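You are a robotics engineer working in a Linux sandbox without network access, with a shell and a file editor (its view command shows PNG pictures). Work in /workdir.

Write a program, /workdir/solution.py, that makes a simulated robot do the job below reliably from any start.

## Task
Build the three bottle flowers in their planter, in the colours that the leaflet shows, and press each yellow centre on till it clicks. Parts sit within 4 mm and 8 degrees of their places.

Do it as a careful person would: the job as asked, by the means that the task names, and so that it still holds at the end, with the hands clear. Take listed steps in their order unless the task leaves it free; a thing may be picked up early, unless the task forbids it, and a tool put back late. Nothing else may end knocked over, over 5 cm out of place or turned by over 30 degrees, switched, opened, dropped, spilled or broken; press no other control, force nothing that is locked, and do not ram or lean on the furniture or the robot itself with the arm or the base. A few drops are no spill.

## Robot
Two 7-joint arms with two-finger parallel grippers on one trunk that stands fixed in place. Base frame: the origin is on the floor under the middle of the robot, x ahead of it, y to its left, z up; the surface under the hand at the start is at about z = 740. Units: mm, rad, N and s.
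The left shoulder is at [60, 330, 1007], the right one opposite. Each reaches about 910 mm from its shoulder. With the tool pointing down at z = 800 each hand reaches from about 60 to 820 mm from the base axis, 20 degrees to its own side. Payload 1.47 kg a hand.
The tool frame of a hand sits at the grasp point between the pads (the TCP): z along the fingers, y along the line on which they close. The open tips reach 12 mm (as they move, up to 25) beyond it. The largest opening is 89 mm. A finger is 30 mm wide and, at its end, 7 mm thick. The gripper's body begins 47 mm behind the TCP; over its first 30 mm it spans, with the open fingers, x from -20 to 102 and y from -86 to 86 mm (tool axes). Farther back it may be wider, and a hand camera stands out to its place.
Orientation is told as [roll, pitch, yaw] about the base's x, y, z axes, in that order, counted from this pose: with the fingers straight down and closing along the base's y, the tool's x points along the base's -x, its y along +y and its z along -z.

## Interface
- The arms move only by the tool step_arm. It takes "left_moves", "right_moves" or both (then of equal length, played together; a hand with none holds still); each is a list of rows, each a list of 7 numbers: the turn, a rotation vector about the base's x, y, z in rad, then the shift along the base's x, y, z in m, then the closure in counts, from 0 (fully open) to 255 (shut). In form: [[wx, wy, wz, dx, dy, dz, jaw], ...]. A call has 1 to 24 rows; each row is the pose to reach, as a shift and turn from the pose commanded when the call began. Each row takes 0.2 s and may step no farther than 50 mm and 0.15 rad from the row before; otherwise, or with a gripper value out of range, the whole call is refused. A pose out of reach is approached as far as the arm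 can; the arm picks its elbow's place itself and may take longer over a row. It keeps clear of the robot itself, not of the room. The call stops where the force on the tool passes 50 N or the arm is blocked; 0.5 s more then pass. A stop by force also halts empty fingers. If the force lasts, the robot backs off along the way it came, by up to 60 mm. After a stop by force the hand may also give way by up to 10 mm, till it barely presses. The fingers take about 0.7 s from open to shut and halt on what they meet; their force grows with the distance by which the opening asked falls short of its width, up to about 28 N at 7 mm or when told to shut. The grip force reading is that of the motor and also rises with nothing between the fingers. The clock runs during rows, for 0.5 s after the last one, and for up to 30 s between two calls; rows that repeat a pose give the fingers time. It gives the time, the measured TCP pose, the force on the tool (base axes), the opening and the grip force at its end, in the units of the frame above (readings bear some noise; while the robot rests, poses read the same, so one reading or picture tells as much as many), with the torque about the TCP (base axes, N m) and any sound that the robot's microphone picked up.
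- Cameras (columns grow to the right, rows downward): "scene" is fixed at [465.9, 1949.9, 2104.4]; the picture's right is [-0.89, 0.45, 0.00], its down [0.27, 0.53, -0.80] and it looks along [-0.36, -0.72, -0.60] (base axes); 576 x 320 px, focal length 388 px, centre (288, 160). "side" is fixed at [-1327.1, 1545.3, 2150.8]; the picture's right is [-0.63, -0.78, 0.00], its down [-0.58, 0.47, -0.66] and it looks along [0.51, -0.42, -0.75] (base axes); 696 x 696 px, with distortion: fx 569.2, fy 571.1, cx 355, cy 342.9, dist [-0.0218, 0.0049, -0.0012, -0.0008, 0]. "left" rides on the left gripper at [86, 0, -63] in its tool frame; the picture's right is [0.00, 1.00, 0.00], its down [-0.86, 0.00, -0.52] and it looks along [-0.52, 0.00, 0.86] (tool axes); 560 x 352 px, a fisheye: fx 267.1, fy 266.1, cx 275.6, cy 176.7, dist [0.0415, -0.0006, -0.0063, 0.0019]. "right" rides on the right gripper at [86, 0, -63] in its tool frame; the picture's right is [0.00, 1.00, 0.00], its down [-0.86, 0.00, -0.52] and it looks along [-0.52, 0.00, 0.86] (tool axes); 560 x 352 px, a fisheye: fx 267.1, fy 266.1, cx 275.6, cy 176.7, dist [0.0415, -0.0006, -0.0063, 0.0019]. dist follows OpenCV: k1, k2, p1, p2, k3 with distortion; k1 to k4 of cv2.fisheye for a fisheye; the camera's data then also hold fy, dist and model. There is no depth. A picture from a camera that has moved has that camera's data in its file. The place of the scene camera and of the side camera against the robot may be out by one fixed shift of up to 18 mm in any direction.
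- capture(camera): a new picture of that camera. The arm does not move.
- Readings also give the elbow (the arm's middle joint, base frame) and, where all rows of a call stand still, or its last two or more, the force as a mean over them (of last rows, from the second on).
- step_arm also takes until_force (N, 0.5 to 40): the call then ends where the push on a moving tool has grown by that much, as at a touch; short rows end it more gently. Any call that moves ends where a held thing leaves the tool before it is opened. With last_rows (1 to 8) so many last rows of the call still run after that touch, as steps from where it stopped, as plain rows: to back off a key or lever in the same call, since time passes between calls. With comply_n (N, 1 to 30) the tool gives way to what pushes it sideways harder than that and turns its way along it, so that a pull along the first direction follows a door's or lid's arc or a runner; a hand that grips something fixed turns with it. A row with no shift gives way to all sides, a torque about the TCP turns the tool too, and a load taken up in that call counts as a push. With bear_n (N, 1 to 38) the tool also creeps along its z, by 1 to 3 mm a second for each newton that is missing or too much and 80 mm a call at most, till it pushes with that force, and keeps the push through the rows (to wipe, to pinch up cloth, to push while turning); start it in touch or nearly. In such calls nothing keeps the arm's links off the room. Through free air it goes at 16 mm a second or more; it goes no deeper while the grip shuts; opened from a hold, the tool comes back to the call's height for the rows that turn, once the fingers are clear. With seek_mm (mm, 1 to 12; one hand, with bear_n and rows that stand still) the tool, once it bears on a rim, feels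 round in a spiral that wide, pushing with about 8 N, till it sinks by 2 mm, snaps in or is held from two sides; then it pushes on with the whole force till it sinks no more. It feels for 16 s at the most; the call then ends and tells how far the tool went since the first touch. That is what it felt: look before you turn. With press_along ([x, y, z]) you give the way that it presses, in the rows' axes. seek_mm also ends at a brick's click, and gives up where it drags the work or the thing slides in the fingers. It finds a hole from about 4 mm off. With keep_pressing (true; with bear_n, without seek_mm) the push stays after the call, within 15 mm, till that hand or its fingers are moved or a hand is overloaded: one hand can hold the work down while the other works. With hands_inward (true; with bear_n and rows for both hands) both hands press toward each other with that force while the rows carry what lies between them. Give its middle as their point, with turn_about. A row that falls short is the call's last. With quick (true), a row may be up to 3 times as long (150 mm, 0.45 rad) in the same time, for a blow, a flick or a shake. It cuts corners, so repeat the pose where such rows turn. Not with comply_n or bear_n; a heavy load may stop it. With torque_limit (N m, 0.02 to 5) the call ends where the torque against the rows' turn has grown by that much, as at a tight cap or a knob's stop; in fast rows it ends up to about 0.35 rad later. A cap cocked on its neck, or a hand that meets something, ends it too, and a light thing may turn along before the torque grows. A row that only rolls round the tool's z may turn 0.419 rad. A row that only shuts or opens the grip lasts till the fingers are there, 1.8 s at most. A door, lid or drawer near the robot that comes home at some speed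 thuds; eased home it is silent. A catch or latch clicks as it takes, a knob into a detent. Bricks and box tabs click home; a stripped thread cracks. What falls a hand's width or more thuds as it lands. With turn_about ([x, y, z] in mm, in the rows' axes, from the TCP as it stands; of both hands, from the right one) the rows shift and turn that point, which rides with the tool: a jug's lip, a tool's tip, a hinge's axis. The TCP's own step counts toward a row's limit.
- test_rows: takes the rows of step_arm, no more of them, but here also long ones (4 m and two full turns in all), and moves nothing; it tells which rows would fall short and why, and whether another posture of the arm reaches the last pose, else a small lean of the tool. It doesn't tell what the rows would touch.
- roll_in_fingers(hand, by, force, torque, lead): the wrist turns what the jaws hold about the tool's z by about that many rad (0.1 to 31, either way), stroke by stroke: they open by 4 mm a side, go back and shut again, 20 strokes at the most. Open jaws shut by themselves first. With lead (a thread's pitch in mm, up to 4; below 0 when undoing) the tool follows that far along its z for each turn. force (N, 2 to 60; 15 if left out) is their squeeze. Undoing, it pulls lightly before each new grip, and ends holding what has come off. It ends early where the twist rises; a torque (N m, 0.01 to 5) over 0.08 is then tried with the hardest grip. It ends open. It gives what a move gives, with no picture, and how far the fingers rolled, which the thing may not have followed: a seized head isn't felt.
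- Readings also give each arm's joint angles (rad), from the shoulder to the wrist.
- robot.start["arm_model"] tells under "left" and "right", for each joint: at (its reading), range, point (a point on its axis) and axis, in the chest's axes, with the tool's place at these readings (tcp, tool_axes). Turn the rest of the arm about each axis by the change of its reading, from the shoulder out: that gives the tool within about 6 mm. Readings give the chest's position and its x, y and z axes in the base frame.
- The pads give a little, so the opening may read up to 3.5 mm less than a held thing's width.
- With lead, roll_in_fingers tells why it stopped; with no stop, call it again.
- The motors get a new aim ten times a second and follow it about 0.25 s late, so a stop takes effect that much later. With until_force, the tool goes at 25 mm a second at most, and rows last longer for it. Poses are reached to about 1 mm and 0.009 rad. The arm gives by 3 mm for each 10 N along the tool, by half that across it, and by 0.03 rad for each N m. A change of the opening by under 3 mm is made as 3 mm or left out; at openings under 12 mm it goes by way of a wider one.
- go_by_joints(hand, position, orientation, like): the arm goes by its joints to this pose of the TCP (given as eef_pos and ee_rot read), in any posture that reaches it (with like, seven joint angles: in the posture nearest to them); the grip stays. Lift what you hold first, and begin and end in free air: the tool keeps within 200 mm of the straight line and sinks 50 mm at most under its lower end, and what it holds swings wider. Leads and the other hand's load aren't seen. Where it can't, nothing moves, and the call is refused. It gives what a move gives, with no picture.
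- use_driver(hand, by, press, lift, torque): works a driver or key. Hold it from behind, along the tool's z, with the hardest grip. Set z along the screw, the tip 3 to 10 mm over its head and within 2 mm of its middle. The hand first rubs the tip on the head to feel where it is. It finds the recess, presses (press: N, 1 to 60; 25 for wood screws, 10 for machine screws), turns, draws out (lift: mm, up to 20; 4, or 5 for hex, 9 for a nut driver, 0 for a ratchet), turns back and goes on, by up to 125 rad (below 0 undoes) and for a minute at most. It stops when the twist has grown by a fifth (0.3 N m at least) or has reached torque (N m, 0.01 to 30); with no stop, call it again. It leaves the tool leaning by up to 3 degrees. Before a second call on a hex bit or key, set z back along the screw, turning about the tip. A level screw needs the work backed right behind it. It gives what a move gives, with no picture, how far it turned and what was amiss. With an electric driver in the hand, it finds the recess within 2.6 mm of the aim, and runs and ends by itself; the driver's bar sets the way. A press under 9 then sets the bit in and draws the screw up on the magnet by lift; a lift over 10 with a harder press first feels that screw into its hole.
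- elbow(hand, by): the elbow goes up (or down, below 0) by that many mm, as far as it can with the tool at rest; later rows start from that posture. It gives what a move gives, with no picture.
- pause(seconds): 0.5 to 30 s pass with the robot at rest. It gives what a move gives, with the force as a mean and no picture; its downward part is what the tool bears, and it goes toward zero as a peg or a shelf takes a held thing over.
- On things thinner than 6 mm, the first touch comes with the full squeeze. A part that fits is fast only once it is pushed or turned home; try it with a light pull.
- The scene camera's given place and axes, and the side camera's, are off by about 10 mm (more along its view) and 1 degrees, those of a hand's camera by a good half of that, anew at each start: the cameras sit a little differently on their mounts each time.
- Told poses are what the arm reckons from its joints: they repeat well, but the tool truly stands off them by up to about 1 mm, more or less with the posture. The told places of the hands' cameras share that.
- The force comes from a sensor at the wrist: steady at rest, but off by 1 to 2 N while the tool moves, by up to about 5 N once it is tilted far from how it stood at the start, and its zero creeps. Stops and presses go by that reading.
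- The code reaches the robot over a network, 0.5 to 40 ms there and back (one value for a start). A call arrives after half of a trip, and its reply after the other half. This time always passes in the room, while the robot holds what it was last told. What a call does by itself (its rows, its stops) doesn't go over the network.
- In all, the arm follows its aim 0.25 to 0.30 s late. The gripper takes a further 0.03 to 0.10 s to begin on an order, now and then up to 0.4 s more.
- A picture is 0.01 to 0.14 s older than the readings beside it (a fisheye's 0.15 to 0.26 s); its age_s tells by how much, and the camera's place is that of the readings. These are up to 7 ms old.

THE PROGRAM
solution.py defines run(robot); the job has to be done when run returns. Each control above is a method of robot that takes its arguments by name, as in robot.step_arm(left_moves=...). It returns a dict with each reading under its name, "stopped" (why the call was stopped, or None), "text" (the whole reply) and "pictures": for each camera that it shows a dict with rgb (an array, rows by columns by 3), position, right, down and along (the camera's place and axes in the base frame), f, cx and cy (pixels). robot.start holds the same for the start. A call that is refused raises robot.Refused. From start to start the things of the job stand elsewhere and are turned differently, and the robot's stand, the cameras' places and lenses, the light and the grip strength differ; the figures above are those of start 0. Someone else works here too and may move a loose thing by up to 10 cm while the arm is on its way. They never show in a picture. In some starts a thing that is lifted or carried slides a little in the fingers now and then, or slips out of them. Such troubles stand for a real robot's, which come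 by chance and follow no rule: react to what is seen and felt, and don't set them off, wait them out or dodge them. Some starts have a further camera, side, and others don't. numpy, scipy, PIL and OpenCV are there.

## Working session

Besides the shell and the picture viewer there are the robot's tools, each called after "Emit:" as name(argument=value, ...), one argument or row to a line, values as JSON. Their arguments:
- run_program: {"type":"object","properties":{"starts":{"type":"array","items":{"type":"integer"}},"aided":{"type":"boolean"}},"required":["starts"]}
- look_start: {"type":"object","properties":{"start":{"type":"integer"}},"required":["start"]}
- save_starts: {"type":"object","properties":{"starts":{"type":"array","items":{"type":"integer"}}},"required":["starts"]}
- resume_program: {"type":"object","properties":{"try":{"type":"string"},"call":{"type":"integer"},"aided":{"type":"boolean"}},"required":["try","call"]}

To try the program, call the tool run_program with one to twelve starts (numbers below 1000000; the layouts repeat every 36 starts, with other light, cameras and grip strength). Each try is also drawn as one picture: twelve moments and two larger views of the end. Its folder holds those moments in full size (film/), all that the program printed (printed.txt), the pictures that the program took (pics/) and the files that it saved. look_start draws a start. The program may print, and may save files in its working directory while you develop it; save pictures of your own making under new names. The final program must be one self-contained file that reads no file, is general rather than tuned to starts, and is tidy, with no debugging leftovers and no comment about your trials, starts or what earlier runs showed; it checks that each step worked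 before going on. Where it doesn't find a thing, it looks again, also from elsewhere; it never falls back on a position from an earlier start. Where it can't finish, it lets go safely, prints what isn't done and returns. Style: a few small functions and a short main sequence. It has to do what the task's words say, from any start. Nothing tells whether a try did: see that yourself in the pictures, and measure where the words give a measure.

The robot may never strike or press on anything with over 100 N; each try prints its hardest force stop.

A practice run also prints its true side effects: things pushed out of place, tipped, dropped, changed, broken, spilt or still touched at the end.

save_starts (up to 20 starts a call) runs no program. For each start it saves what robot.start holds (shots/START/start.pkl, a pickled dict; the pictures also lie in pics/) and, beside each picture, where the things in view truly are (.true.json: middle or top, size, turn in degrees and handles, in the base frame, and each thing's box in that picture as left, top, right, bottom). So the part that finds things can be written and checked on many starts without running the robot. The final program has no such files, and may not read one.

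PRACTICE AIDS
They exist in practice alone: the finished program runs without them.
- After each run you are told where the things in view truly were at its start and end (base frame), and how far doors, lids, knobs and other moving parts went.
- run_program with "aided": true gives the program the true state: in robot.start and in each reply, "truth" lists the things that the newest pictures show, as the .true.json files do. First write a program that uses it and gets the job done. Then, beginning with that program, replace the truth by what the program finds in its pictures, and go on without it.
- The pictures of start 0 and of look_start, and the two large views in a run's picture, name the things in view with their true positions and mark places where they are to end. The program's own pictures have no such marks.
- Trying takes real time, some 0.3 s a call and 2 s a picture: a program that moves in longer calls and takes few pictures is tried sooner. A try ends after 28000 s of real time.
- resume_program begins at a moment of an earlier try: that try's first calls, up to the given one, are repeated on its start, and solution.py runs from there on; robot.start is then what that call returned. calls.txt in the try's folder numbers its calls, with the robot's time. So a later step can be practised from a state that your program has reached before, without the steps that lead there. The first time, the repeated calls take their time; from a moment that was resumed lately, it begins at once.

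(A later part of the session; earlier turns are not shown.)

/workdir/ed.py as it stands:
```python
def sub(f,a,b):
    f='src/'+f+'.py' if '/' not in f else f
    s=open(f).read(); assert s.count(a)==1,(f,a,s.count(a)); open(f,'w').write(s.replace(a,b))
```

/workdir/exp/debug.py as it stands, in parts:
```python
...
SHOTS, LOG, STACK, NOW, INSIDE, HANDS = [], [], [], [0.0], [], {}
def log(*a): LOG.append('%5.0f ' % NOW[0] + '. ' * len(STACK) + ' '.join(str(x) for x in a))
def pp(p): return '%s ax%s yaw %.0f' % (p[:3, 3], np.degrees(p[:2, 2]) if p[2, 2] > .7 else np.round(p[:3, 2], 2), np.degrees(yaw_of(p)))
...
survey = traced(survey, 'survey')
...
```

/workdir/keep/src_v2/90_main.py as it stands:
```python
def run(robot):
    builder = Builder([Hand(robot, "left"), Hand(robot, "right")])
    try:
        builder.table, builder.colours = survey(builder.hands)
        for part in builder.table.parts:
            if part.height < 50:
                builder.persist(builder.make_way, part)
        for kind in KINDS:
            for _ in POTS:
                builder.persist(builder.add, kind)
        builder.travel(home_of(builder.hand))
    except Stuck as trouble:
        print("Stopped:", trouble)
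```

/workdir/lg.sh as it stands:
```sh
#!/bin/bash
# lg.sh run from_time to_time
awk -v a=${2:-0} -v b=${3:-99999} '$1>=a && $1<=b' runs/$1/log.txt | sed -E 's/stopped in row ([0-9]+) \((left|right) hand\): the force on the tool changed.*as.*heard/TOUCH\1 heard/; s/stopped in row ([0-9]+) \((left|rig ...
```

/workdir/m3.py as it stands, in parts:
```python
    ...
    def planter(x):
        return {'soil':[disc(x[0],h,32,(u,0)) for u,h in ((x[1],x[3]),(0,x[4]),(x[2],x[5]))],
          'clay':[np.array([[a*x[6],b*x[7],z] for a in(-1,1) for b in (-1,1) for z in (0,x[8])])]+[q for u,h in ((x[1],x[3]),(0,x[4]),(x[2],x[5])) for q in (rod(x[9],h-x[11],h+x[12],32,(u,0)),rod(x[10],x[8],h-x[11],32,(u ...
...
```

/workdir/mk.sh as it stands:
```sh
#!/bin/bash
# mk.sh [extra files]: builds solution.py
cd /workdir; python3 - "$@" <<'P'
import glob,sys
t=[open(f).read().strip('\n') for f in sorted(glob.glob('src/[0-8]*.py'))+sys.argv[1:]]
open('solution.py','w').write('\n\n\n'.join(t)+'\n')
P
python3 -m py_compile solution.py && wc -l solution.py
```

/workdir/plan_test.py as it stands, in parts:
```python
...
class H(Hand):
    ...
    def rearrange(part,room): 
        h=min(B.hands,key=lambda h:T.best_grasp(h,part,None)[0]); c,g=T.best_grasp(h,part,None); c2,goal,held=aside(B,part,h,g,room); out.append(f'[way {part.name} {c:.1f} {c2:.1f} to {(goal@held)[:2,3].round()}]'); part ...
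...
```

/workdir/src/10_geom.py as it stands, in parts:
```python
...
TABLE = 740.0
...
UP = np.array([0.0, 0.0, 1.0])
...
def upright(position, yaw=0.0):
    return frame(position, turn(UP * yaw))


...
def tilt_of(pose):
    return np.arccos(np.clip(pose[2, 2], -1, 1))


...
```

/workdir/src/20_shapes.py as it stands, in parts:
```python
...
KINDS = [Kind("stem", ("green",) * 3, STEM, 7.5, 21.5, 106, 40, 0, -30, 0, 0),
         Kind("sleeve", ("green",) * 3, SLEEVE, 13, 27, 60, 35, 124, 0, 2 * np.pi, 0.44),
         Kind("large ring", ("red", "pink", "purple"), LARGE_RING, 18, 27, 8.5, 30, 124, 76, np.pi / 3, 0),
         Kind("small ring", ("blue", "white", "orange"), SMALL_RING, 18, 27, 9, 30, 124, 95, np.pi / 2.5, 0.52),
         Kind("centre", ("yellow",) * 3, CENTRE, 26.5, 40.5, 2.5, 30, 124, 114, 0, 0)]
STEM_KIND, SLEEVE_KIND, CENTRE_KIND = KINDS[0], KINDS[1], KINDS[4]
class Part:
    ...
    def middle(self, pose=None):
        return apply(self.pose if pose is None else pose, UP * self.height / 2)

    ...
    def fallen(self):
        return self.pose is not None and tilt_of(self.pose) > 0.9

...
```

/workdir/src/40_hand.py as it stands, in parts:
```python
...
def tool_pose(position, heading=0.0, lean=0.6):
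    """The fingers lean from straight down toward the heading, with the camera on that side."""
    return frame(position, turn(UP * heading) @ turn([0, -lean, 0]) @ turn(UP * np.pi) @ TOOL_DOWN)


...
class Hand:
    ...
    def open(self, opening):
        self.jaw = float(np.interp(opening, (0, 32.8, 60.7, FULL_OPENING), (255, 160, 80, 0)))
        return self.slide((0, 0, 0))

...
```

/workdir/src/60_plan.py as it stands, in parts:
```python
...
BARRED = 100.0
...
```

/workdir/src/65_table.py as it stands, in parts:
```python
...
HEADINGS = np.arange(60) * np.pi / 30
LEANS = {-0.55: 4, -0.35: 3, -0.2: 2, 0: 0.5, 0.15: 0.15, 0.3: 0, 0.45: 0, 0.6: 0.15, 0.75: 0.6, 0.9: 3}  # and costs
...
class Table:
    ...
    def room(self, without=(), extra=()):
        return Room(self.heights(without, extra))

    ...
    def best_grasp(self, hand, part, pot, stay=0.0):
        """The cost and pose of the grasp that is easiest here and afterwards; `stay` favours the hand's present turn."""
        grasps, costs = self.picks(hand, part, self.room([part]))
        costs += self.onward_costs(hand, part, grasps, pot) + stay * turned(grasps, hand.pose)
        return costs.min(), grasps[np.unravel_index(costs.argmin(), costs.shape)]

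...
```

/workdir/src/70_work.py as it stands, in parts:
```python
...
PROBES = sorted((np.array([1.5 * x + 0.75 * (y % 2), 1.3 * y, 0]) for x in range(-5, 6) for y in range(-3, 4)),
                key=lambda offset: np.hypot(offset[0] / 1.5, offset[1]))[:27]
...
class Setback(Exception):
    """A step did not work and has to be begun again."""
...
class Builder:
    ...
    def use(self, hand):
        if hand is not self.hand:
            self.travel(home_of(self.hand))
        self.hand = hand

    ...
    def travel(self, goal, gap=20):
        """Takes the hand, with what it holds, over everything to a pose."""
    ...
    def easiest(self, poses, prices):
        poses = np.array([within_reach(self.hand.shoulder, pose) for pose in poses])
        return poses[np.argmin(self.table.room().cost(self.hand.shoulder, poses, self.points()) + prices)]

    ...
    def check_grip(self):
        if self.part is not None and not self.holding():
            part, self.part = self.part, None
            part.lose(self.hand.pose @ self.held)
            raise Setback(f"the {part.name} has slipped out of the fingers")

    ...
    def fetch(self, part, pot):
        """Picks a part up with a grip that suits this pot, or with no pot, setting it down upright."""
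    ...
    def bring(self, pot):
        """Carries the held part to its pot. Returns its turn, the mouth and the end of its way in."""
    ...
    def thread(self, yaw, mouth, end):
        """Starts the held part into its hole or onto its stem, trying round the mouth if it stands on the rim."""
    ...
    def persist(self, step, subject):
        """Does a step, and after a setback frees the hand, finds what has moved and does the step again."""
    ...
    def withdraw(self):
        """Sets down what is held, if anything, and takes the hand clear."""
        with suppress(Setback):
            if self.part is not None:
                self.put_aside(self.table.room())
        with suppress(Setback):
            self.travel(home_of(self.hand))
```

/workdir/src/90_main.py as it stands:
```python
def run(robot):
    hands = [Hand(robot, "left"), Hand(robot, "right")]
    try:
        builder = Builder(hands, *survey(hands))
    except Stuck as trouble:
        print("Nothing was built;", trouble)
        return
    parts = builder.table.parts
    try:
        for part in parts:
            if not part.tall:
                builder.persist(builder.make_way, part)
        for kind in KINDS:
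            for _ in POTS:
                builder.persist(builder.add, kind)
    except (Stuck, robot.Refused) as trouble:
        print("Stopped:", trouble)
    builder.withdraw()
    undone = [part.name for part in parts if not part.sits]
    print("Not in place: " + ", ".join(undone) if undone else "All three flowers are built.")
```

```bash
cd /workdir; python3 - <<'P'
from ed import sub
sub('70_work','range(-5, 6) for y in range(-3, 4)),\n                key=lambda offset: np.hypot(offset[0] / 1.5, offset[1]))[:27]','range(-6, 7) for y in range(-4, 5)),\n                key=lambda offset: np.hypot(offset[0] / 1.5, offset[1]))')
sub('70_work','def thread(self, yaw, mouth, end):','def thread(self, yaw, mouth, end, tries):')
sub('70_work','enumerate(PROBES):','enumerate(PROBES[:tries]):')
sub('70_work','''        for _ in range(2):
            yaw, mouth, end = self.bring(pot)
            if self.thread(yaw, mouth, end):''','''        for tries in (27, 54):
            yaw, mouth, end = self.bring(pot)
            if self.thread(yaw, mouth, end, tries):''')
P
cat > exp/drop.py <<'E'
# test: drops one part of each kind turned over, and recovers it
def forced_drop(B, part, rng):
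    h = B.hand; T = B.table
    spots_ = [np.array([T.planter[0, 3] + dx, T.planter[1, 3] + h.sign * dy, 0]) for dx in (-60, 0, 60, 120) for dy in (200, 260, 330)]
    poses = [tool_pose(p + UP * (TABLE + z), hd, 1.65) for p in spots_ for z in (90, 120, 160, 200) for hd in HEADINGS[::3]]
    g = B.easiest(poses, np.array([p[2, 3] - 830 for p in poses]) / 25 + rng.uniform(0, .5, len(poses)))
    B.travel(g)
    log('DROP', part.name, pp(h.pose @ B.held)); h.open(60); h.open(0)
    try: B.check_grip()
    except Setback: pass

def _run(robot):
    hands = [Hand(robot, "left"), Hand(robot, "right")]
    B = Builder(hands, *survey(hands)); T = B.table; rng = np.random.default_rng(int(abs(T.planter[0, 3] * 100)))
    keep = dict(LEANS)
    for kind in [KINDS[k] for k in TEST_KINDS]:
        try:
            if kind is not SLEEVE_KIND: LEANS.update({l: 10 * (l + 0.55) for l in keep})
            cost, part, hand = min(((T.best_grasp(h, p, None)[0], p, h) for h in hands for p in T.parts if p.kind is kind), key=lambda w: w[0])
            B.use(hand); B.fetch(part, None); LEANS.update(keep)
            forced_drop(B, part, rng); t0 = NOW[0]
            def step(part):
                if part.fallen() or min(T.best_grasp(h, part, None)[0] for h in hands) >= BARRED:
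                    print('  %.0f %s is at' % (NOW[0], part.name), part.middle(), 'tilt %.2f' % tilt_of(part.pose))
                    B.rearrange(part, T.room([part])); raise Setback('again')
            B.persist(step, part)
            print('DONE %s %.0f-%.0f' % (part.name, t0, NOW[0]), part.middle(), 'tilt %.2f' % tilt_of(part.pose))
        except (Stuck, Setback) as e:
            print('FAILED', kind.name, e, NOW[0])
            for p in T.parts:
                if p.pose is None: p.pose = upright((900, 700, 740))
            B.part = None; B.hand.open(60)
        LEANS.update(keep)
    B.withdraw()
TEST_KINDS = (1, 2, 3, 4)
E
./mk.sh src/90_main.py exp/debug.py exp/drop.py; python3 plan_test.py 37 42 48 2>&1 | tail -12
```

```text
1709 solution.py
    if not p.tall: B.make_way(p)
                   ~~~~~~~~~~^^^
  File "/workdir/src/70_work.py", line 424, in make_way
    self.rearrange(part, table.room(extra=flowers))
    ~~~~~~~~~~~~~~^^^^^^^^^^^^^^^^^^^^^^^^^^^^^^^^^
  File "/workdir/plan_test.py", line 22, in rearrange
    h=min(B.hands,key=lambda h:T.best_grasp(h,part,None)[0]); c,g=T.best_grasp(h,part,None); c2,goal,held=aside(B,part,h,g,room); out.append(f'[way {part.name} {c:.1f} {c2:.1f} to {(goal@held)[:2,3].round()}]'); part.pose=goal@held
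                                                                                                          ~~~~~^^^^^^^^^^^^^^^^^
  File "/workdir/plan_test.py", line 13, in aside
    spots,spare=T.free_spots(part.radius); level,c=setting_down(part,held,play)
                ^^^^^^^^^^^^
AttributeError: 'Table' object has no attribute 'free_spots'
```

```bash
cd /workdir; cat plan_test.py; cat fall_test.py | head -30
```

```text
exec(open('dev.py').read())
import time
class H(Hand):
    def __init__(s,side): s.side=side; s.sign=1 if side=='left' else -1; s.shoulder=np.array([60,330*s.sign,1007.]); s.pose=home_of(s); s.opening=27; s.camera=CAMERA
COL={k:k.colours for k in KINDS}
def world(s):
    planter,leaflet,wood,ps=pickle.load(open(f'v/t{s}.pkl','rb')); parts=[]
    for n,c,p in ps:
        q=Part([k for k in KINDS if k.name==n][0],c); q.pose=p; parts.append(q)
    return Builder([H('left'),H('right')],Table(planter,leaflet,wood,parts),COL)
def aside(B,part,hand,grasp,room):
    T=B.table; held=inverse(grasp)@part.pose; play=part.play(); origin=part.pose; part.pose=None
    spots,spare=T.free_spots(part.radius); level,c=setting_down(part,held,play)
    poses=np.array([[upright(spot,yaw)@level for yaw in HEADINGS[::5]] for spot in spots])
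    costs=room.cost(hand.shoulder,shifted(poses,UP*2),hand_points(play),base=(ramp(spare,50,0)+np.linalg.norm(spots-T.planter[:3,3],axis=1)/1000)[:,None])
    goal=poses[np.unravel_index(costs.argmin(),costs.shape)]; part.pose=origin
    return costs.min(),goal,held
if __name__=='__main__':
  for s in map(int,sys.argv[1:]):
    B=world(s); T=B.table; t0=time.time(); out=[]
    def rearrange(part,room): 
        h=min(B.hands,key=lambda h:T.best_grasp(h,part,None)[0]); c,g=T.best_grasp(h,part,None); c2,goal,held=aside(B,part,h,g,room); out.append(f'[way {part.name} {c:.1f} {c2:.1f} to {(goal@held)[:2,3].round()}]'); part.pose=goal@held
    B.rearrange=rearrange
    for p in T.parts:
        if not p.tall: B.make_way(p)
    for k in KINDS:
        for _ in POTS:
            c,part,pot,h=B.choose(k); out.append('%s%.1f'%(h.side[0],c)); B.hand=h; part.pot=pot; part.pose=T.on_pot(pot,k.seat,k.yaw)
    print(s,*out,'%.0fs'%(time.time()-t0),flush=True)
__name__='x'; exec(open('plan_test.py').read())
rng=np.random.default_rng(int(sys.argv[2])); K=KINDS[int(sys.argv[1])]; res=[]
def drop(T,part,start):
    Hh=paint(T.ground.copy(),pieces_of(PLANTER,T.planter)+T.pieces([part]))
    while 1:
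        t=rng.random()**2; xy=start[:2]*(1-t)+T.planter[:2,3]*t+rng.normal(0,50,2)
        way=turn(UP*rng.uniform(0,7))@(turn([np.pi/2,0,0]) if part.tall or (K is CENTRE_KIND and rng.random()<.5) else turn([np.pi-(.21 if K.period and rng.random()<.7 else 0),0,0]))
        pose=frame([*xy,0],way)@frame(-UP*part.height/2); c=apply(pose,np.vstack([part.corners,rod(3,0,1)+UP*part.height/2]+[disc(4,h) for h in np.arange(0,part.height,8)]))
        g=Hh[cells(c)]
        if g.max()<750 and g.max()==g.min() and 300<xy[0]<850: return moved(pose,UP*(g.max()-c[:,2].min()))
for s in (48,40,42,45,49,51,52,53,55,37,38,41,43,44,46):
  for rep in range(2):
    B=world(s); T=B.table; n=rng.integers(3)
    for k in KINDS[:KINDS.index(K)+1]:
        ps=[p for p in T.parts if p.kind is k]
        for pot,p in enumerate(ps):
            if k is K and pot==n: part=p; break
            p.pot=pot; p.pose=T.on_pot(pot,k.seat,k.yaw)
    part.pose=drop(T,part,part.pose[:3,3]); o=f'{s}:{part.middle()[:2].round().astype(int)}'
    if K is STEM_KIND:
        c,g,h,pot=min(((*T.best_grasp(h,part,pot),h,pot) for h in B.hands for pot in range(n,3)),key=lambda w:w[0]); o+=f' {h.side[0]}{c:.1f} lean{lean_in_hand(inverse(g)@part.pose):.2f}'
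        if c>8: o+=' pick %.1f yaw%.0f'%(min(T.best_grasp(h,part,None)[0] for h in B.hands),np.degrees(np.arctan2(*part.pose[1::-1,2])))
    else:
        c,g,h=min(((*T.best_grasp(h,part,None),h) for h in B.hands),key=lambda w:w[0]); c2,goal,held=aside(B,part,h,g,T.room([part]))
        o+=f' {h.side[0]}{c:.1f} down{c2:.1f} tilt{tilt_of(goal@held):.2f} drop{(apply(goal@held,part.corners)[:,2].min()-T.ground[cells(part.middle(goal@held))]):.0f}'
    res.append(o)
print(K.name,' | '.join(res))
```

Emit:
run_program(
  starts=[105,106,107,108,109],
)

```text
start 105: the program ran to its end; ended at 714 s after 375 calls; force stops 0; side effects: none; picture: runs/018_start105/film.png
truly, at the start (base frame, mm): plaster planter middle [417.0, 66.0, 780.0], turned -90.0 degrees; flower stem middle [350.0, -332.0, 826.0], turned -83.0 degrees; leaf sleeve middle [333.0, -252.0, 787.0], turned -83.0 degrees; large petal ring middle [721.0, 392.0, 749.0], turned 81.0 degrees; small petal ring middle [324.0, 314.0, 758.0], turned 142.0 degrees; flower stem middle [435.0, -322.0, 826.0], turned -83.0 degrees; leaf sleeve middle [424.0, -240.0, 787.0], turned -83.0 degrees; large petal ring middle [304.0, 485.0, 751.0], turned 154.0 degrees; small petal ring middle [529.0, 285.0, 758.0], turned -118.0 degrees; flower stem middle [519.0, -311.0, 826.0], turned -83.0 degrees; leaf sleeve middle [516.0, -229.0, 787.0], turned -83.0 degrees; large petal ring middle [461.0, 457.0, 758.0], turned -97.0 degrees; small petal ring middle [536.0, 155.0, 749.0], turned -34.0 degrees; flower centre middle [565.0, -477.0, 747.0], turned -33.0 degrees; flower centre middle [294.0, 48.0, 747.0], turned 156.0 degrees; flower centre middle [322.0, -47.0, 747.0], turned -33.0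 degrees
truly, at the end (base frame, mm): plaster planter middle [417.0, 66.0, 780.0], turned -90.0 degrees; flower stem middle [350.0, -332.0, 826.0], turned -83.0 degrees; leaf sleeve middle [333.0, -252.0, 787.0], turned -83.0 degrees; large petal ring middle [721.0, 392.0, 749.0], turned 81.0 degrees; small petal ring middle [324.0, 314.0, 758.0], turned 142.0 degrees; flower stem middle [435.0, -322.0, 826.0], turned -83.0 degrees; leaf sleeve middle [424.0, -240.0, 787.0], turned -83.0 degrees; large petal ring middle [528.0, 162.0, 750.0], turned 96.0 degrees; small petal ring middle [524.0, 289.0, 758.0], turned -145.0 degrees; flower stem middle [519.0, -311.0, 826.0], turned -83.0 degrees; leaf sleeve middle [527.0, 13.0, 778.0], turned -48.0 degrees; large petal ring middle [461.0, 457.0, 758.0], turned -97.0 degrees; small petal ring middle [551.0, 103.0, 749.0], turned 4.0 degrees; flower centre middle [565.0, -477.0, 747.0], turned -33.0 degrees; flower centre middle [477.0, -179.0, 756.0], turned 72.0 degrees; flower centre middle [322.0, -47.0, 747.0], turned -33.0 degrees
  161 green sleeve is at [545.3 296.8 766.3] tilt 1.41
Going on after a setback: again
DONE green sleeve 110-220 [525.1  14.9 779.4] tilt 0.00
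DONE pink large ring 256-300 [527.9 162.6 750.7] tilt 0.03
DONE white small ring 340-388 [525.2 290.  759.3] tilt 0.03
  478 yellow centre is at [510.6 425.5 759.7] tilt 3.13
Going on after a setback: again
  588 yellow centre is at [ 478.2 -162.   763.3] tilt 1.50
Going on after a setback: again
DONE yellow centre 431-705 [ 478.3 -177.2  756.6] tilt 0.02
real 893 cpu 166 pics 74

start 106: the program ran to its end; ended at 762 s after 381 calls; force stops 0; side effects: none; picture: runs/018_start106/film.png
truly, at the start (base frame, mm): plaster planter middle [507.0, 82.0, 780.0], turned -80.0 degrees; flower stem middle [421.0, -314.0, 826.0], turned -88.0 degrees; leaf sleeve middle [411.0, -232.0, 787.0], turned -88.0 degrees; large petal ring middle [746.0, 428.0, 749.0], turned 148.0 degrees; small petal ring middle [312.0, 385.0, 753.0], turned -138.0 degrees; flower stem middle [506.0, -311.0, 826.0], turned -88.0 degrees; leaf sleeve middle [503.0, -229.0, 787.0], turned -88.0 degrees; large petal ring middle [328.0, 487.0, 758.0], turned -98.0 degrees; small petal ring middle [597.0, 319.0, 758.0], turned -46.0 degrees; flower stem middle [591.0, -309.0, 826.0], turned -88.0 degrees; leaf sleeve middle [595.0, -226.0, 787.0], turned -88.0 degrees; large petal ring middle [490.0, 533.0, 758.0], turned 92.0 degrees; small petal ring middle [391.0, 215.0, 749.0], turned -158.0 degrees; flower centre middle [404.0, -100.0, 756.0], turned 172.0 degrees; flower centre middle [628.0, -2.0, 747.0], turned -168.0 degrees; flower centre middle [619.0, -157.0, 756.0], turned 90.0 degrees
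truly, at the end (base frame, mm): plaster planter middle [507.0, 82.0, 780.0], turned -80.0 degrees; flower stem middle [421.0, -314.0, 826.0], turned -88.0 degrees; leaf sleeve middle [411.0, -232.0, 787.0], turned -88.0 degrees; large petal ring middle [746.0, 428.0, 749.0], turned 148.0 degrees; small petal ring middle [312.0, 385.0, 753.0], turned -138.0 degrees; flower stem middle [506.0, -311.0, 826.0], turned -88.0 degrees; leaf sleeve middle [400.0, 92.0, 778.0], turned 60.0 degrees; large petal ring middle [328.0, 487.0, 758.0], turned -98.0 degrees; small petal ring middle [630.0, 306.0, 749.0], turned -119.0 degrees; flower stem middle [591.0, -309.0, 826.0], turned -88.0 degrees; leaf sleeve middle [595.0, -226.0, 787.0], turned -88.0 degrees; large petal ring middle [365.0, -37.0, 749.0], turned -2.0 degrees; small petal ring middle [630.0, 368.0, 749.0], turned -45.0 degrees; flower centre middle [499.0, -155.0, 756.0], turned -4.0 degrees; flower centre middle [628.0, -2.0, 747.0], turned -168.0 degrees; flower centre middle [618.0, -157.0, 756.0], turned 92.0 degrees
  160 green sleeve is at [635.7 396.  750.2] tilt 1.61
Going on after a setback: again
  275 green sleeve is at [ 525.8 -162.4  757.2] tilt 1.63
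Going on after a setback: again
DONE green sleeve 118-341 [400.   90.5 779. ] tilt 0.01
  428 red large ring is at [645.8 275.  751. ] tilt 3.07
Going on after a setback: again
DONE red large ring 387-540 [364.8 -36.3 750.5] tilt 0.00
DONE blue small ring 578-615 [628.7 368.9 749.9] tilt 0.01
  663 r [ 626.1 -178.1  860. ] h108 l95 F [ 2.   0.3 -1.5] w 59.6 elb1 j6 2.0  heard: thud
  700 yellow centre is at [ 613.9 -151.7  775.9] tilt 1.48
Going on after a setback: again
DONE yellow centre 665-751 [ 500.2 -159.   768.9] tilt 0.01
real 993 cpu 206 pics 78

start 107: the program ran to its end; ended at 737 s after 372 calls; force stops 0; side effects: none; picture: runs/018_start107/film.png
truly, at the start (base frame, mm): plaster planter middle [522.0, -79.0, 780.0], turned -70.0 degrees; flower stem middle [445.0, -463.0, 826.0], turned -90.0 degrees; leaf sleeve middle [437.0, -381.0, 787.0], turned -90.0 degrees; large petal ring middle [742.0, 305.0, 749.0], turned 10.0 degrees; small petal ring middle [716.0, 184.0, 749.0], turned 74.0 degrees; flower stem middle [530.0, -463.0, 826.0], turned -90.0 degrees; leaf sleeve middle [529.0, -381.0, 787.0], turned -90.0 degrees; large petal ring middle [378.0, 246.0, 751.0], turned 57.0 degrees; small petal ring middle [651.0, -62.0, 749.0], turned -101.0 degrees; flower stem middle [615.0, -462.0, 826.0], turned -90.0 degrees; leaf sleeve middle [621.0, -380.0, 787.0], turned -90.0 degrees; large petal ring middle [540.0, 272.0, 758.0], turned -90.0 degrees; small petal ring middle [397.0, -18.0, 749.0], turned -172.0 degrees; flower centre middle [675.0, -422.0, 753.0], turned 148.0 degrees; flower centre middle [705.0, -582.0, 747.0], turned -63.0 degrees; flower centre middle [384.0, -172.0, 747.0], turned 108.0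 degrees
truly, at the end (base frame, mm): plaster planter middle [522.0, -79.0, 780.0], turned -70.0 degrees; flower stem middle [445.0, -462.0, 826.0], turned -90.0 degrees; leaf sleeve middle [477.0, 188.0, 787.0], turned -150.0 degrees; large petal ring middle [742.0, 305.0, 749.0], turned 10.0 degrees; small petal ring middle [719.0, 186.0, 749.0], turned 79.0 degrees; flower stem middle [530.0, -462.0, 826.0], turned -90.0 degrees; leaf sleeve middle [529.0, -380.0, 787.0], turned -87.0 degrees; large petal ring middle [666.0, 156.0, 759.0], turned -55.0 degrees; small petal ring middle [651.0, -62.0, 749.0], turned -101.0 degrees; flower stem middle [615.0, -462.0, 826.0], turned -90.0 degrees; leaf sleeve middle [622.0, -380.0, 787.0], turned -90.0 degrees; large petal ring middle [540.0, 273.0, 758.0], turned -96.0 degrees; small petal ring middle [428.0, -178.0, 749.0], turned 56.0 degrees; flower centre middle [676.0, -422.0, 753.0], turned 148.0 degrees; flower centre middle [729.0, -511.0, 747.0], turned -62.0 degrees; flower centre middle [376.0, -173.0, 747.0], turned 115.0 degrees
  104 r [ 581.  -338.2  860.2] h-108 l95 F [0.1 0.  0.4] w 60.3 elb19 j6 2.2  heard: thud
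  160 green sleeve is at [ 564.5 -360.5  758.1] tilt 1.63
Going on after a setback: again
  232 green sleeve is at [ 566.3 -342.4  756.9] tilt 1.61
Going on after a setback: again
  313 green sleeve is at [ 605.6 -275.8  756.9] tilt 1.62
Going on after a setback: again
DONE green sleeve 105-386 [475.7 189.5 787.8] tilt 0.01
DONE pink large ring 436-472 [664.9 156.2 758.6] tilt 0.08
  560 blue small ring is at [542.4 119.3 760.4] tilt 2.95
Going on after a setback: again
DONE blue small ring 519-684 [ 425.4 -178.6  748.9] tilt 0.00
FAILED centre the fingers missed the yellow centre 721.6
real 926 cpu 203 pics 69

start 108: the program ran to its end; ended at 826 s after 402 calls; force stops 0; side effects: none; picture: runs/018_start108/film.png
truly, at the start (base frame, mm): plaster planter middle [607.0, -6.0, 780.0], turned -97.0 degrees; flower stem middle [513.0, -413.0, 826.0], turned -86.0 degrees; leaf sleeve middle [499.0, -332.0, 787.0], turned -86.0 degrees; large petal ring middle [688.0, 382.0, 759.0], turned 12.0 degrees; small petal ring middle [579.0, 185.0, 758.0], turned -131.0 degrees; flower stem middle [598.0, -406.0, 826.0], turned -86.0 degrees; leaf sleeve middle [591.0, -324.0, 787.0], turned -86.0 degrees; large petal ring middle [480.0, 132.0, 749.0], turned 127.0 degrees; small petal ring middle [685.0, 265.0, 758.0], turned -46.0 degrees; flower stem middle [682.0, -399.0, 826.0], turned -86.0 degrees; leaf sleeve middle [683.0, -317.0, 787.0], turned -86.0 degrees; large petal ring middle [497.0, 525.0, 749.0], turned 94.0 degrees; small petal ring middle [481.0, 28.0, 749.0], turned -167.0 degrees; flower centre middle [471.0, -427.0, 756.0], turned 152.0 degrees; flower centre middle [746.0, -423.0, 753.0], turned -108.0 degrees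; flower centre middle [759.0, -48.0, 747.0], turned 15.0 degrees
truly, at the end (base frame, mm): plaster planter middle [607.0, -6.0, 780.0], turned -97.0 degrees; flower stem middle [513.0, -413.0, 826.0], turned -86.0 degrees; leaf sleeve middle [500.0, -331.0, 787.0], turned -86.0 degrees; large petal ring middle [688.0, 382.0, 759.0], turned 12.0 degrees; small petal ring middle [547.0, 152.0, 749.0], turned -73.0 degrees; flower stem middle [598.0, -406.0, 826.0], turned -86.0 degrees; leaf sleeve middle [501.0, -85.0, 778.0], turned 30.0 degrees; large petal ring middle [480.0, 132.0, 749.0], turned 127.0 degrees; small petal ring middle [685.0, 265.0, 758.0], turned -46.0 degrees; flower stem middle [682.0, -399.0, 826.0], turned -86.0 degrees; leaf sleeve middle [683.0, -317.0, 787.0], turned -86.0 degrees; large petal ring middle [596.0, 138.0, 766.0], turned 32.0 degrees; small petal ring middle [569.0, 275.0, 758.0], turned -120.0 degrees; flower centre middle [471.0, -427.0, 756.0], turned 152.0 degrees; flower centre middle [746.0, -423.0, 753.0], turned -108.0 degrees; flower centre middle [499.0, 15.0, 747.0], turned 21.0 degrees
  162 green sleeve is at [ 541.  -297.5  758.4] tilt 1.60
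Going on after a setback: again
  234 green sleeve is at [ 582.4 -229.   758.1] tilt 1.62
Going on after a setback: again
DONE green sleeve 110-309 [499.9 -84.6 780.3] tilt 0.00
DONE red large ring 353-391 [597.3 138.3 767.5] tilt 0.76
DONE blue small ring 446-505 [570.5 276.2 760.9] tilt 0.05
  558 r [ 544.  -360.1  860.3] h-126 l95 F [ 0.7  0.  -0.3] w 60.0 elb7 j6 2.4  heard: thud
  608 yellow centre is at [ 543.5 -366.9  759.3] tilt 3.11
Going on after a setback: again
  727 yellow centre is at [499.4  14.8 754.6] tilt 1.52
Going on after a setback: again
DONE yellow centre 560-810 [498.6  14.3 747.8] tilt 0.02
real 1061 cpu 215 pics 80

start 109: the program ran to its end; ended at 567 s after 304 calls; force stops 0; side effects: none; picture: runs/018_start109/film.png
truly, at the start (base frame, mm): plaster planter middle [555.0, 24.0, 780.0], turned -88.0 degrees; flower stem middle [455.0, -345.0, 826.0], turned -90.0 degrees; leaf sleeve middle [448.0, -263.0, 787.0], turned -90.0 degrees; large petal ring middle [667.0, 508.0, 758.0], turned 140.0 degrees; small petal ring middle [673.0, 122.0, 749.0], turned -168.0 degrees; flower stem middle [540.0, -345.0, 826.0], turned -90.0 degrees; leaf sleeve middle [540.0, -263.0, 787.0], turned -90.0 degrees; large petal ring middle [397.0, 403.0, 758.0], turned 18.0 degrees; small petal ring middle [557.0, 263.0, 758.0], turned -161.0 degrees; flower stem middle [625.0, -345.0, 826.0], turned -90.0 degrees; leaf sleeve middle [632.0, -263.0, 787.0], turned -90.0 degrees; large petal ring middle [424.0, 190.0, 749.0], turned -78.0 degrees; small petal ring middle [426.0, 65.0, 749.0], turned 63.0 degrees; flower centre middle [433.0, -14.0, 747.0], turned 91.0 degrees; flower centre middle [749.0, -335.0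, 747.0], turned -59.0 degrees; flower centre middle [652.0, -453.0, 747.0], turned -30.0 degrees
truly, at the end (base frame, mm): plaster planter middle [555.0, 24.0, 780.0], turned -88.0 degrees; flower stem middle [455.0, -345.0, 826.0], turned -90.0 degrees; leaf sleeve middle [448.0, -263.0, 787.0], turned -90.0 degrees; large petal ring middle [667.0, 508.0, 758.0], turned 140.0 degrees; small petal ring middle [673.0, 122.0, 749.0], turned -168.0 degrees; flower stem middle [540.0, -345.0, 826.0], turned -90.0 degrees; leaf sleeve middle [527.0, -187.0, 787.0], turned 30.0 degrees; large petal ring middle [397.0, 403.0, 758.0], turned 18.0 degrees; small petal ring middle [560.0, 267.0, 762.0], turned -169.0 degrees; flower stem middle [625.0, -345.0, 826.0], turned -90.0 degrees; leaf sleeve middle [632.0, -263.0, 787.0], turned -90.0 degrees; large petal ring middle [627.0, 279.0, 761.0], turned -13.0 degrees; small petal ring middle [602.0, 316.0, 760.0], turned 65.0 degrees; flower centre middle [586.0, 279.0, 761.0], turned 128.0 degrees; flower centre middle [749.0, -335.0, 747.0], turned -59.0 degrees; flower centre middle [652.0, -453.0, 747.0], turned -30.0 degrees
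  160 green sleeve is at [ 488.7 -201.9  757.7] tilt 1.61
Going on after a setback: again
DONE green sleeve 107-227 [ 524.8 -185.1  788. ] tilt 0.00
DONE red large ring 276-312 [630.8 293.4 760.3] tilt 0.11
DONE blue small ring 350-389 [608.9 316.1 759.9] tilt 0.20
  479 yellow centre is at [584.  280.5 767.4] tilt 2.86
Going on after a setback: the fingers missed the yellow centre
DONE yellow centre 431-556 [588.5 281.3 765.8] tilt 0.47
real 703 cpu 147 pics 63
```

```bash
cd /workdir; ./lg.sh 018_start107 684 730 | tail -32; echo; ./lg.sh 018_start109 476 560 | grep -v "^ *[0-9]* [lr] .*F \[-\?0\.[0-9]* -\?0\.[0-9]* -\?0\.[0-9]*\] w [0-9.]* $"; grep -c "blocked\|limit at" runs/018*/log.txt;  for r in runs/018_*; do echo $r $(grep -o "elb[0-9]*" $r/log.txt | cut -c4- | sort -n | awk '{a[NR]=$1} END{print a[int(NR*.5)],a[int(NR*.9)],a[int(NR*.97)],a[NR]}'); done
```

```text
 697 r [456.9 -300.2 959.1] h30 l4 F [-0.3 -0.4 1.] w 40.5 
 699 r [529.9 -367.7 958.2] h-20 l12 F [-0.3 -0.4 1.6] w 40.7 
 701 r [582.7 -415.7 958.5] h-55 l18 F [-0.4 0.3 1.3] w 40.5 
 702 r [623.7 -453.9 958.7] h-83 l22 F [-0.1 -0.3 0.8] w 40.5 
 703 r [655.6 -482.4 958.6] h-105 l26 F [-0.1 -0.6 0.5] w 40.5 
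 704 r [686. -512. 959.4] h-126 l29 F [-0.6 0.1 0.9] w 40.7 
 706 r [702.2 -525.4 943.2] h-137 l31 F [0.2 0.1 1.7] w 40.7 
 707 r [702.1 -525.9 858.7] h-137 l31 F [-0.4 -0.2 0.8] w 40.5 
 707 pic 67
 708 r [700.5 -568.9 858.3] h-137 l31 F [-0.2 -0.5 0.7] w 40.7 
 710 r [700. -583.3 839.] h-137 l31 F [-0.6 -0.1 0.8] w 40.5 
 711 r [700.6 -582.5 818.9] h-137 l31 F [-0.4 -0.4 1.] w 40.5 
 711 pic 68
 711 settle ['yellow'] [703.3 -580.9 739.1] ax[0.3 0.9] yaw 10 d [-1.4 0.3 -3.4] share 0.93
 711 fit ['yellow'] [703.3 -580.9 739.1] ax[0.3 0.9] yaw 10 d [0. 0. 0.] share 0.97
 711 grip yellow centre
 712 r [699.6 -582.8 818.4] h-140 l31 F [-0.6 0.1 0.9] w 40.5 
 713 r [699.5 -582.8 794.2] h-140 l31 F [-0.3 -0.1 0.6] w 40.5 
 716 r [700.3 -583.9 769.7] h-140 l31 F [-0.4 -0.4 0.7] w 40.5 
 718 r [700.3 -583.9 769.7] h-140 l31 F [-0.4 -0.2 1.] w 0.0 
 719 r [700.3 -583.9 769.7] h-140 l31 F [-0.6 -0.1 0.9] w 40.5 
 722 r [699.6 -583.7 811.2] h-140 l31 F [-0.6 -0.2 0.8] w 40.5 
 722 SETBACK the fingers missed the yellow centre
 722 SETBACK the fingers missed the yellow centre
 723 r [699.7 -582.6 811.4] h-140 l31 F [-0.3 -0.2 0.6] w 60.3 
 724 r [700 -583. 865.2] h-140 l31 F [-0.6 0. 1.] w 60.3 
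 725 r [699.4 -583.1 937.2] h-140 l31 F [-0.5 -0.1 0.6] w 60.3 
 726 r [699.6 -582.3 1008.2] h-140 l31 F [0 0.4 0.1] w 60.3 
 727 r [699.4 -583.4 1081.3] h-140 l31 F [-0.1 -0.3 0.9] w 60.3 
 728 r [690.7 -580.6 1099.6] h-137 l30 F [-0.5 -0.1 0.6] w 60.3 
 729 r [655 -569.2 1099.5] h-123 l26 F [-0.5 -0.5 1.2] w 60.3 
 730 r [619.9 -557.9 1100.1] h-109 l22 F [-0.3 -0.3 0.9] w 60.3 

 479 pic 53
 479 settle ['yellow'] [582.1 280.9 760.7] ax[15.5 -3.5] yaw 1 d [-5.8 -0.6 15.7] share 0.62
 479 rearrange yellow centre
 479 fetch yellow centre
 488 look_for yellow centre
 490 pic 54
 494 pic 55
 500 pic 56
 500 settle ['yellow'] [587.2 277.4 762.4] ax[-25.7 29.6] yaw 4 d [0.6 -5.4 17.4] share 0.61
 500 grip yellow centre
 516 l [577.8 287.5 796.7] h126 l5 F [0.4 -0.1 0.2] w 40.1 TOUCH
 522 SETBACK the fingers missed the yellow centre
 522 SETBACK the fingers missed the yellow centre
 522 SETBACK the fingers missed the yellow centre
 522 search yellow centre
 522 look_for yellow centre
 525 l [558.9 296.1 960.3] h116 l4 F [0.6 0.3 -1.1] w 41.1 
 527 l [488.5 345. 960.] h67 l6 F [0.8 -0.9 -1.] w 41.1 
 528 pic 57
 533 pic 58
 536 l [616.9 207.9 960.9] h8 l6 F [0.5 -0.1 -1.] w 41.1 
 539 pic 59
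 539 settle ['yellow'] [588.2 278.7 766.2] ax[-0.3 0.8 0.5] yaw -160 d [0.5 -4.6 21.2] share 0.69
 539 look_for yellow centre
 546 pic 60
 550 pic 61
 554 l [556.6 315.7 842.4] h9 l6 F [0.8 -0.1 -1.1] w 41.1 
 556 pic 62
 556 settle ['yellow'] [585.4 282.1 759.6] ax[25.1 -6.3] yaw 4 d [-3. 0.6 14.6] share 0.54
runs/018_start105/log.txt:0
runs/018_start106/log.txt:0
runs/018_start107/log.txt:0
runs/018_start108/log.txt:0
runs/018_start109/log.txt:0
runs/018_start105 16 73 135 326
runs/018_start106 19 61 74 188
runs/018_start107 42 108 142 187
runs/018_start108 19 70 155 373
runs/018_start109 14 73 84 362
```

```bash
cd /workdir; cp -r src keep/src_v3; ./mk.sh src/90_main.py exp/debug.py
```

```text
1672 solution.py
```

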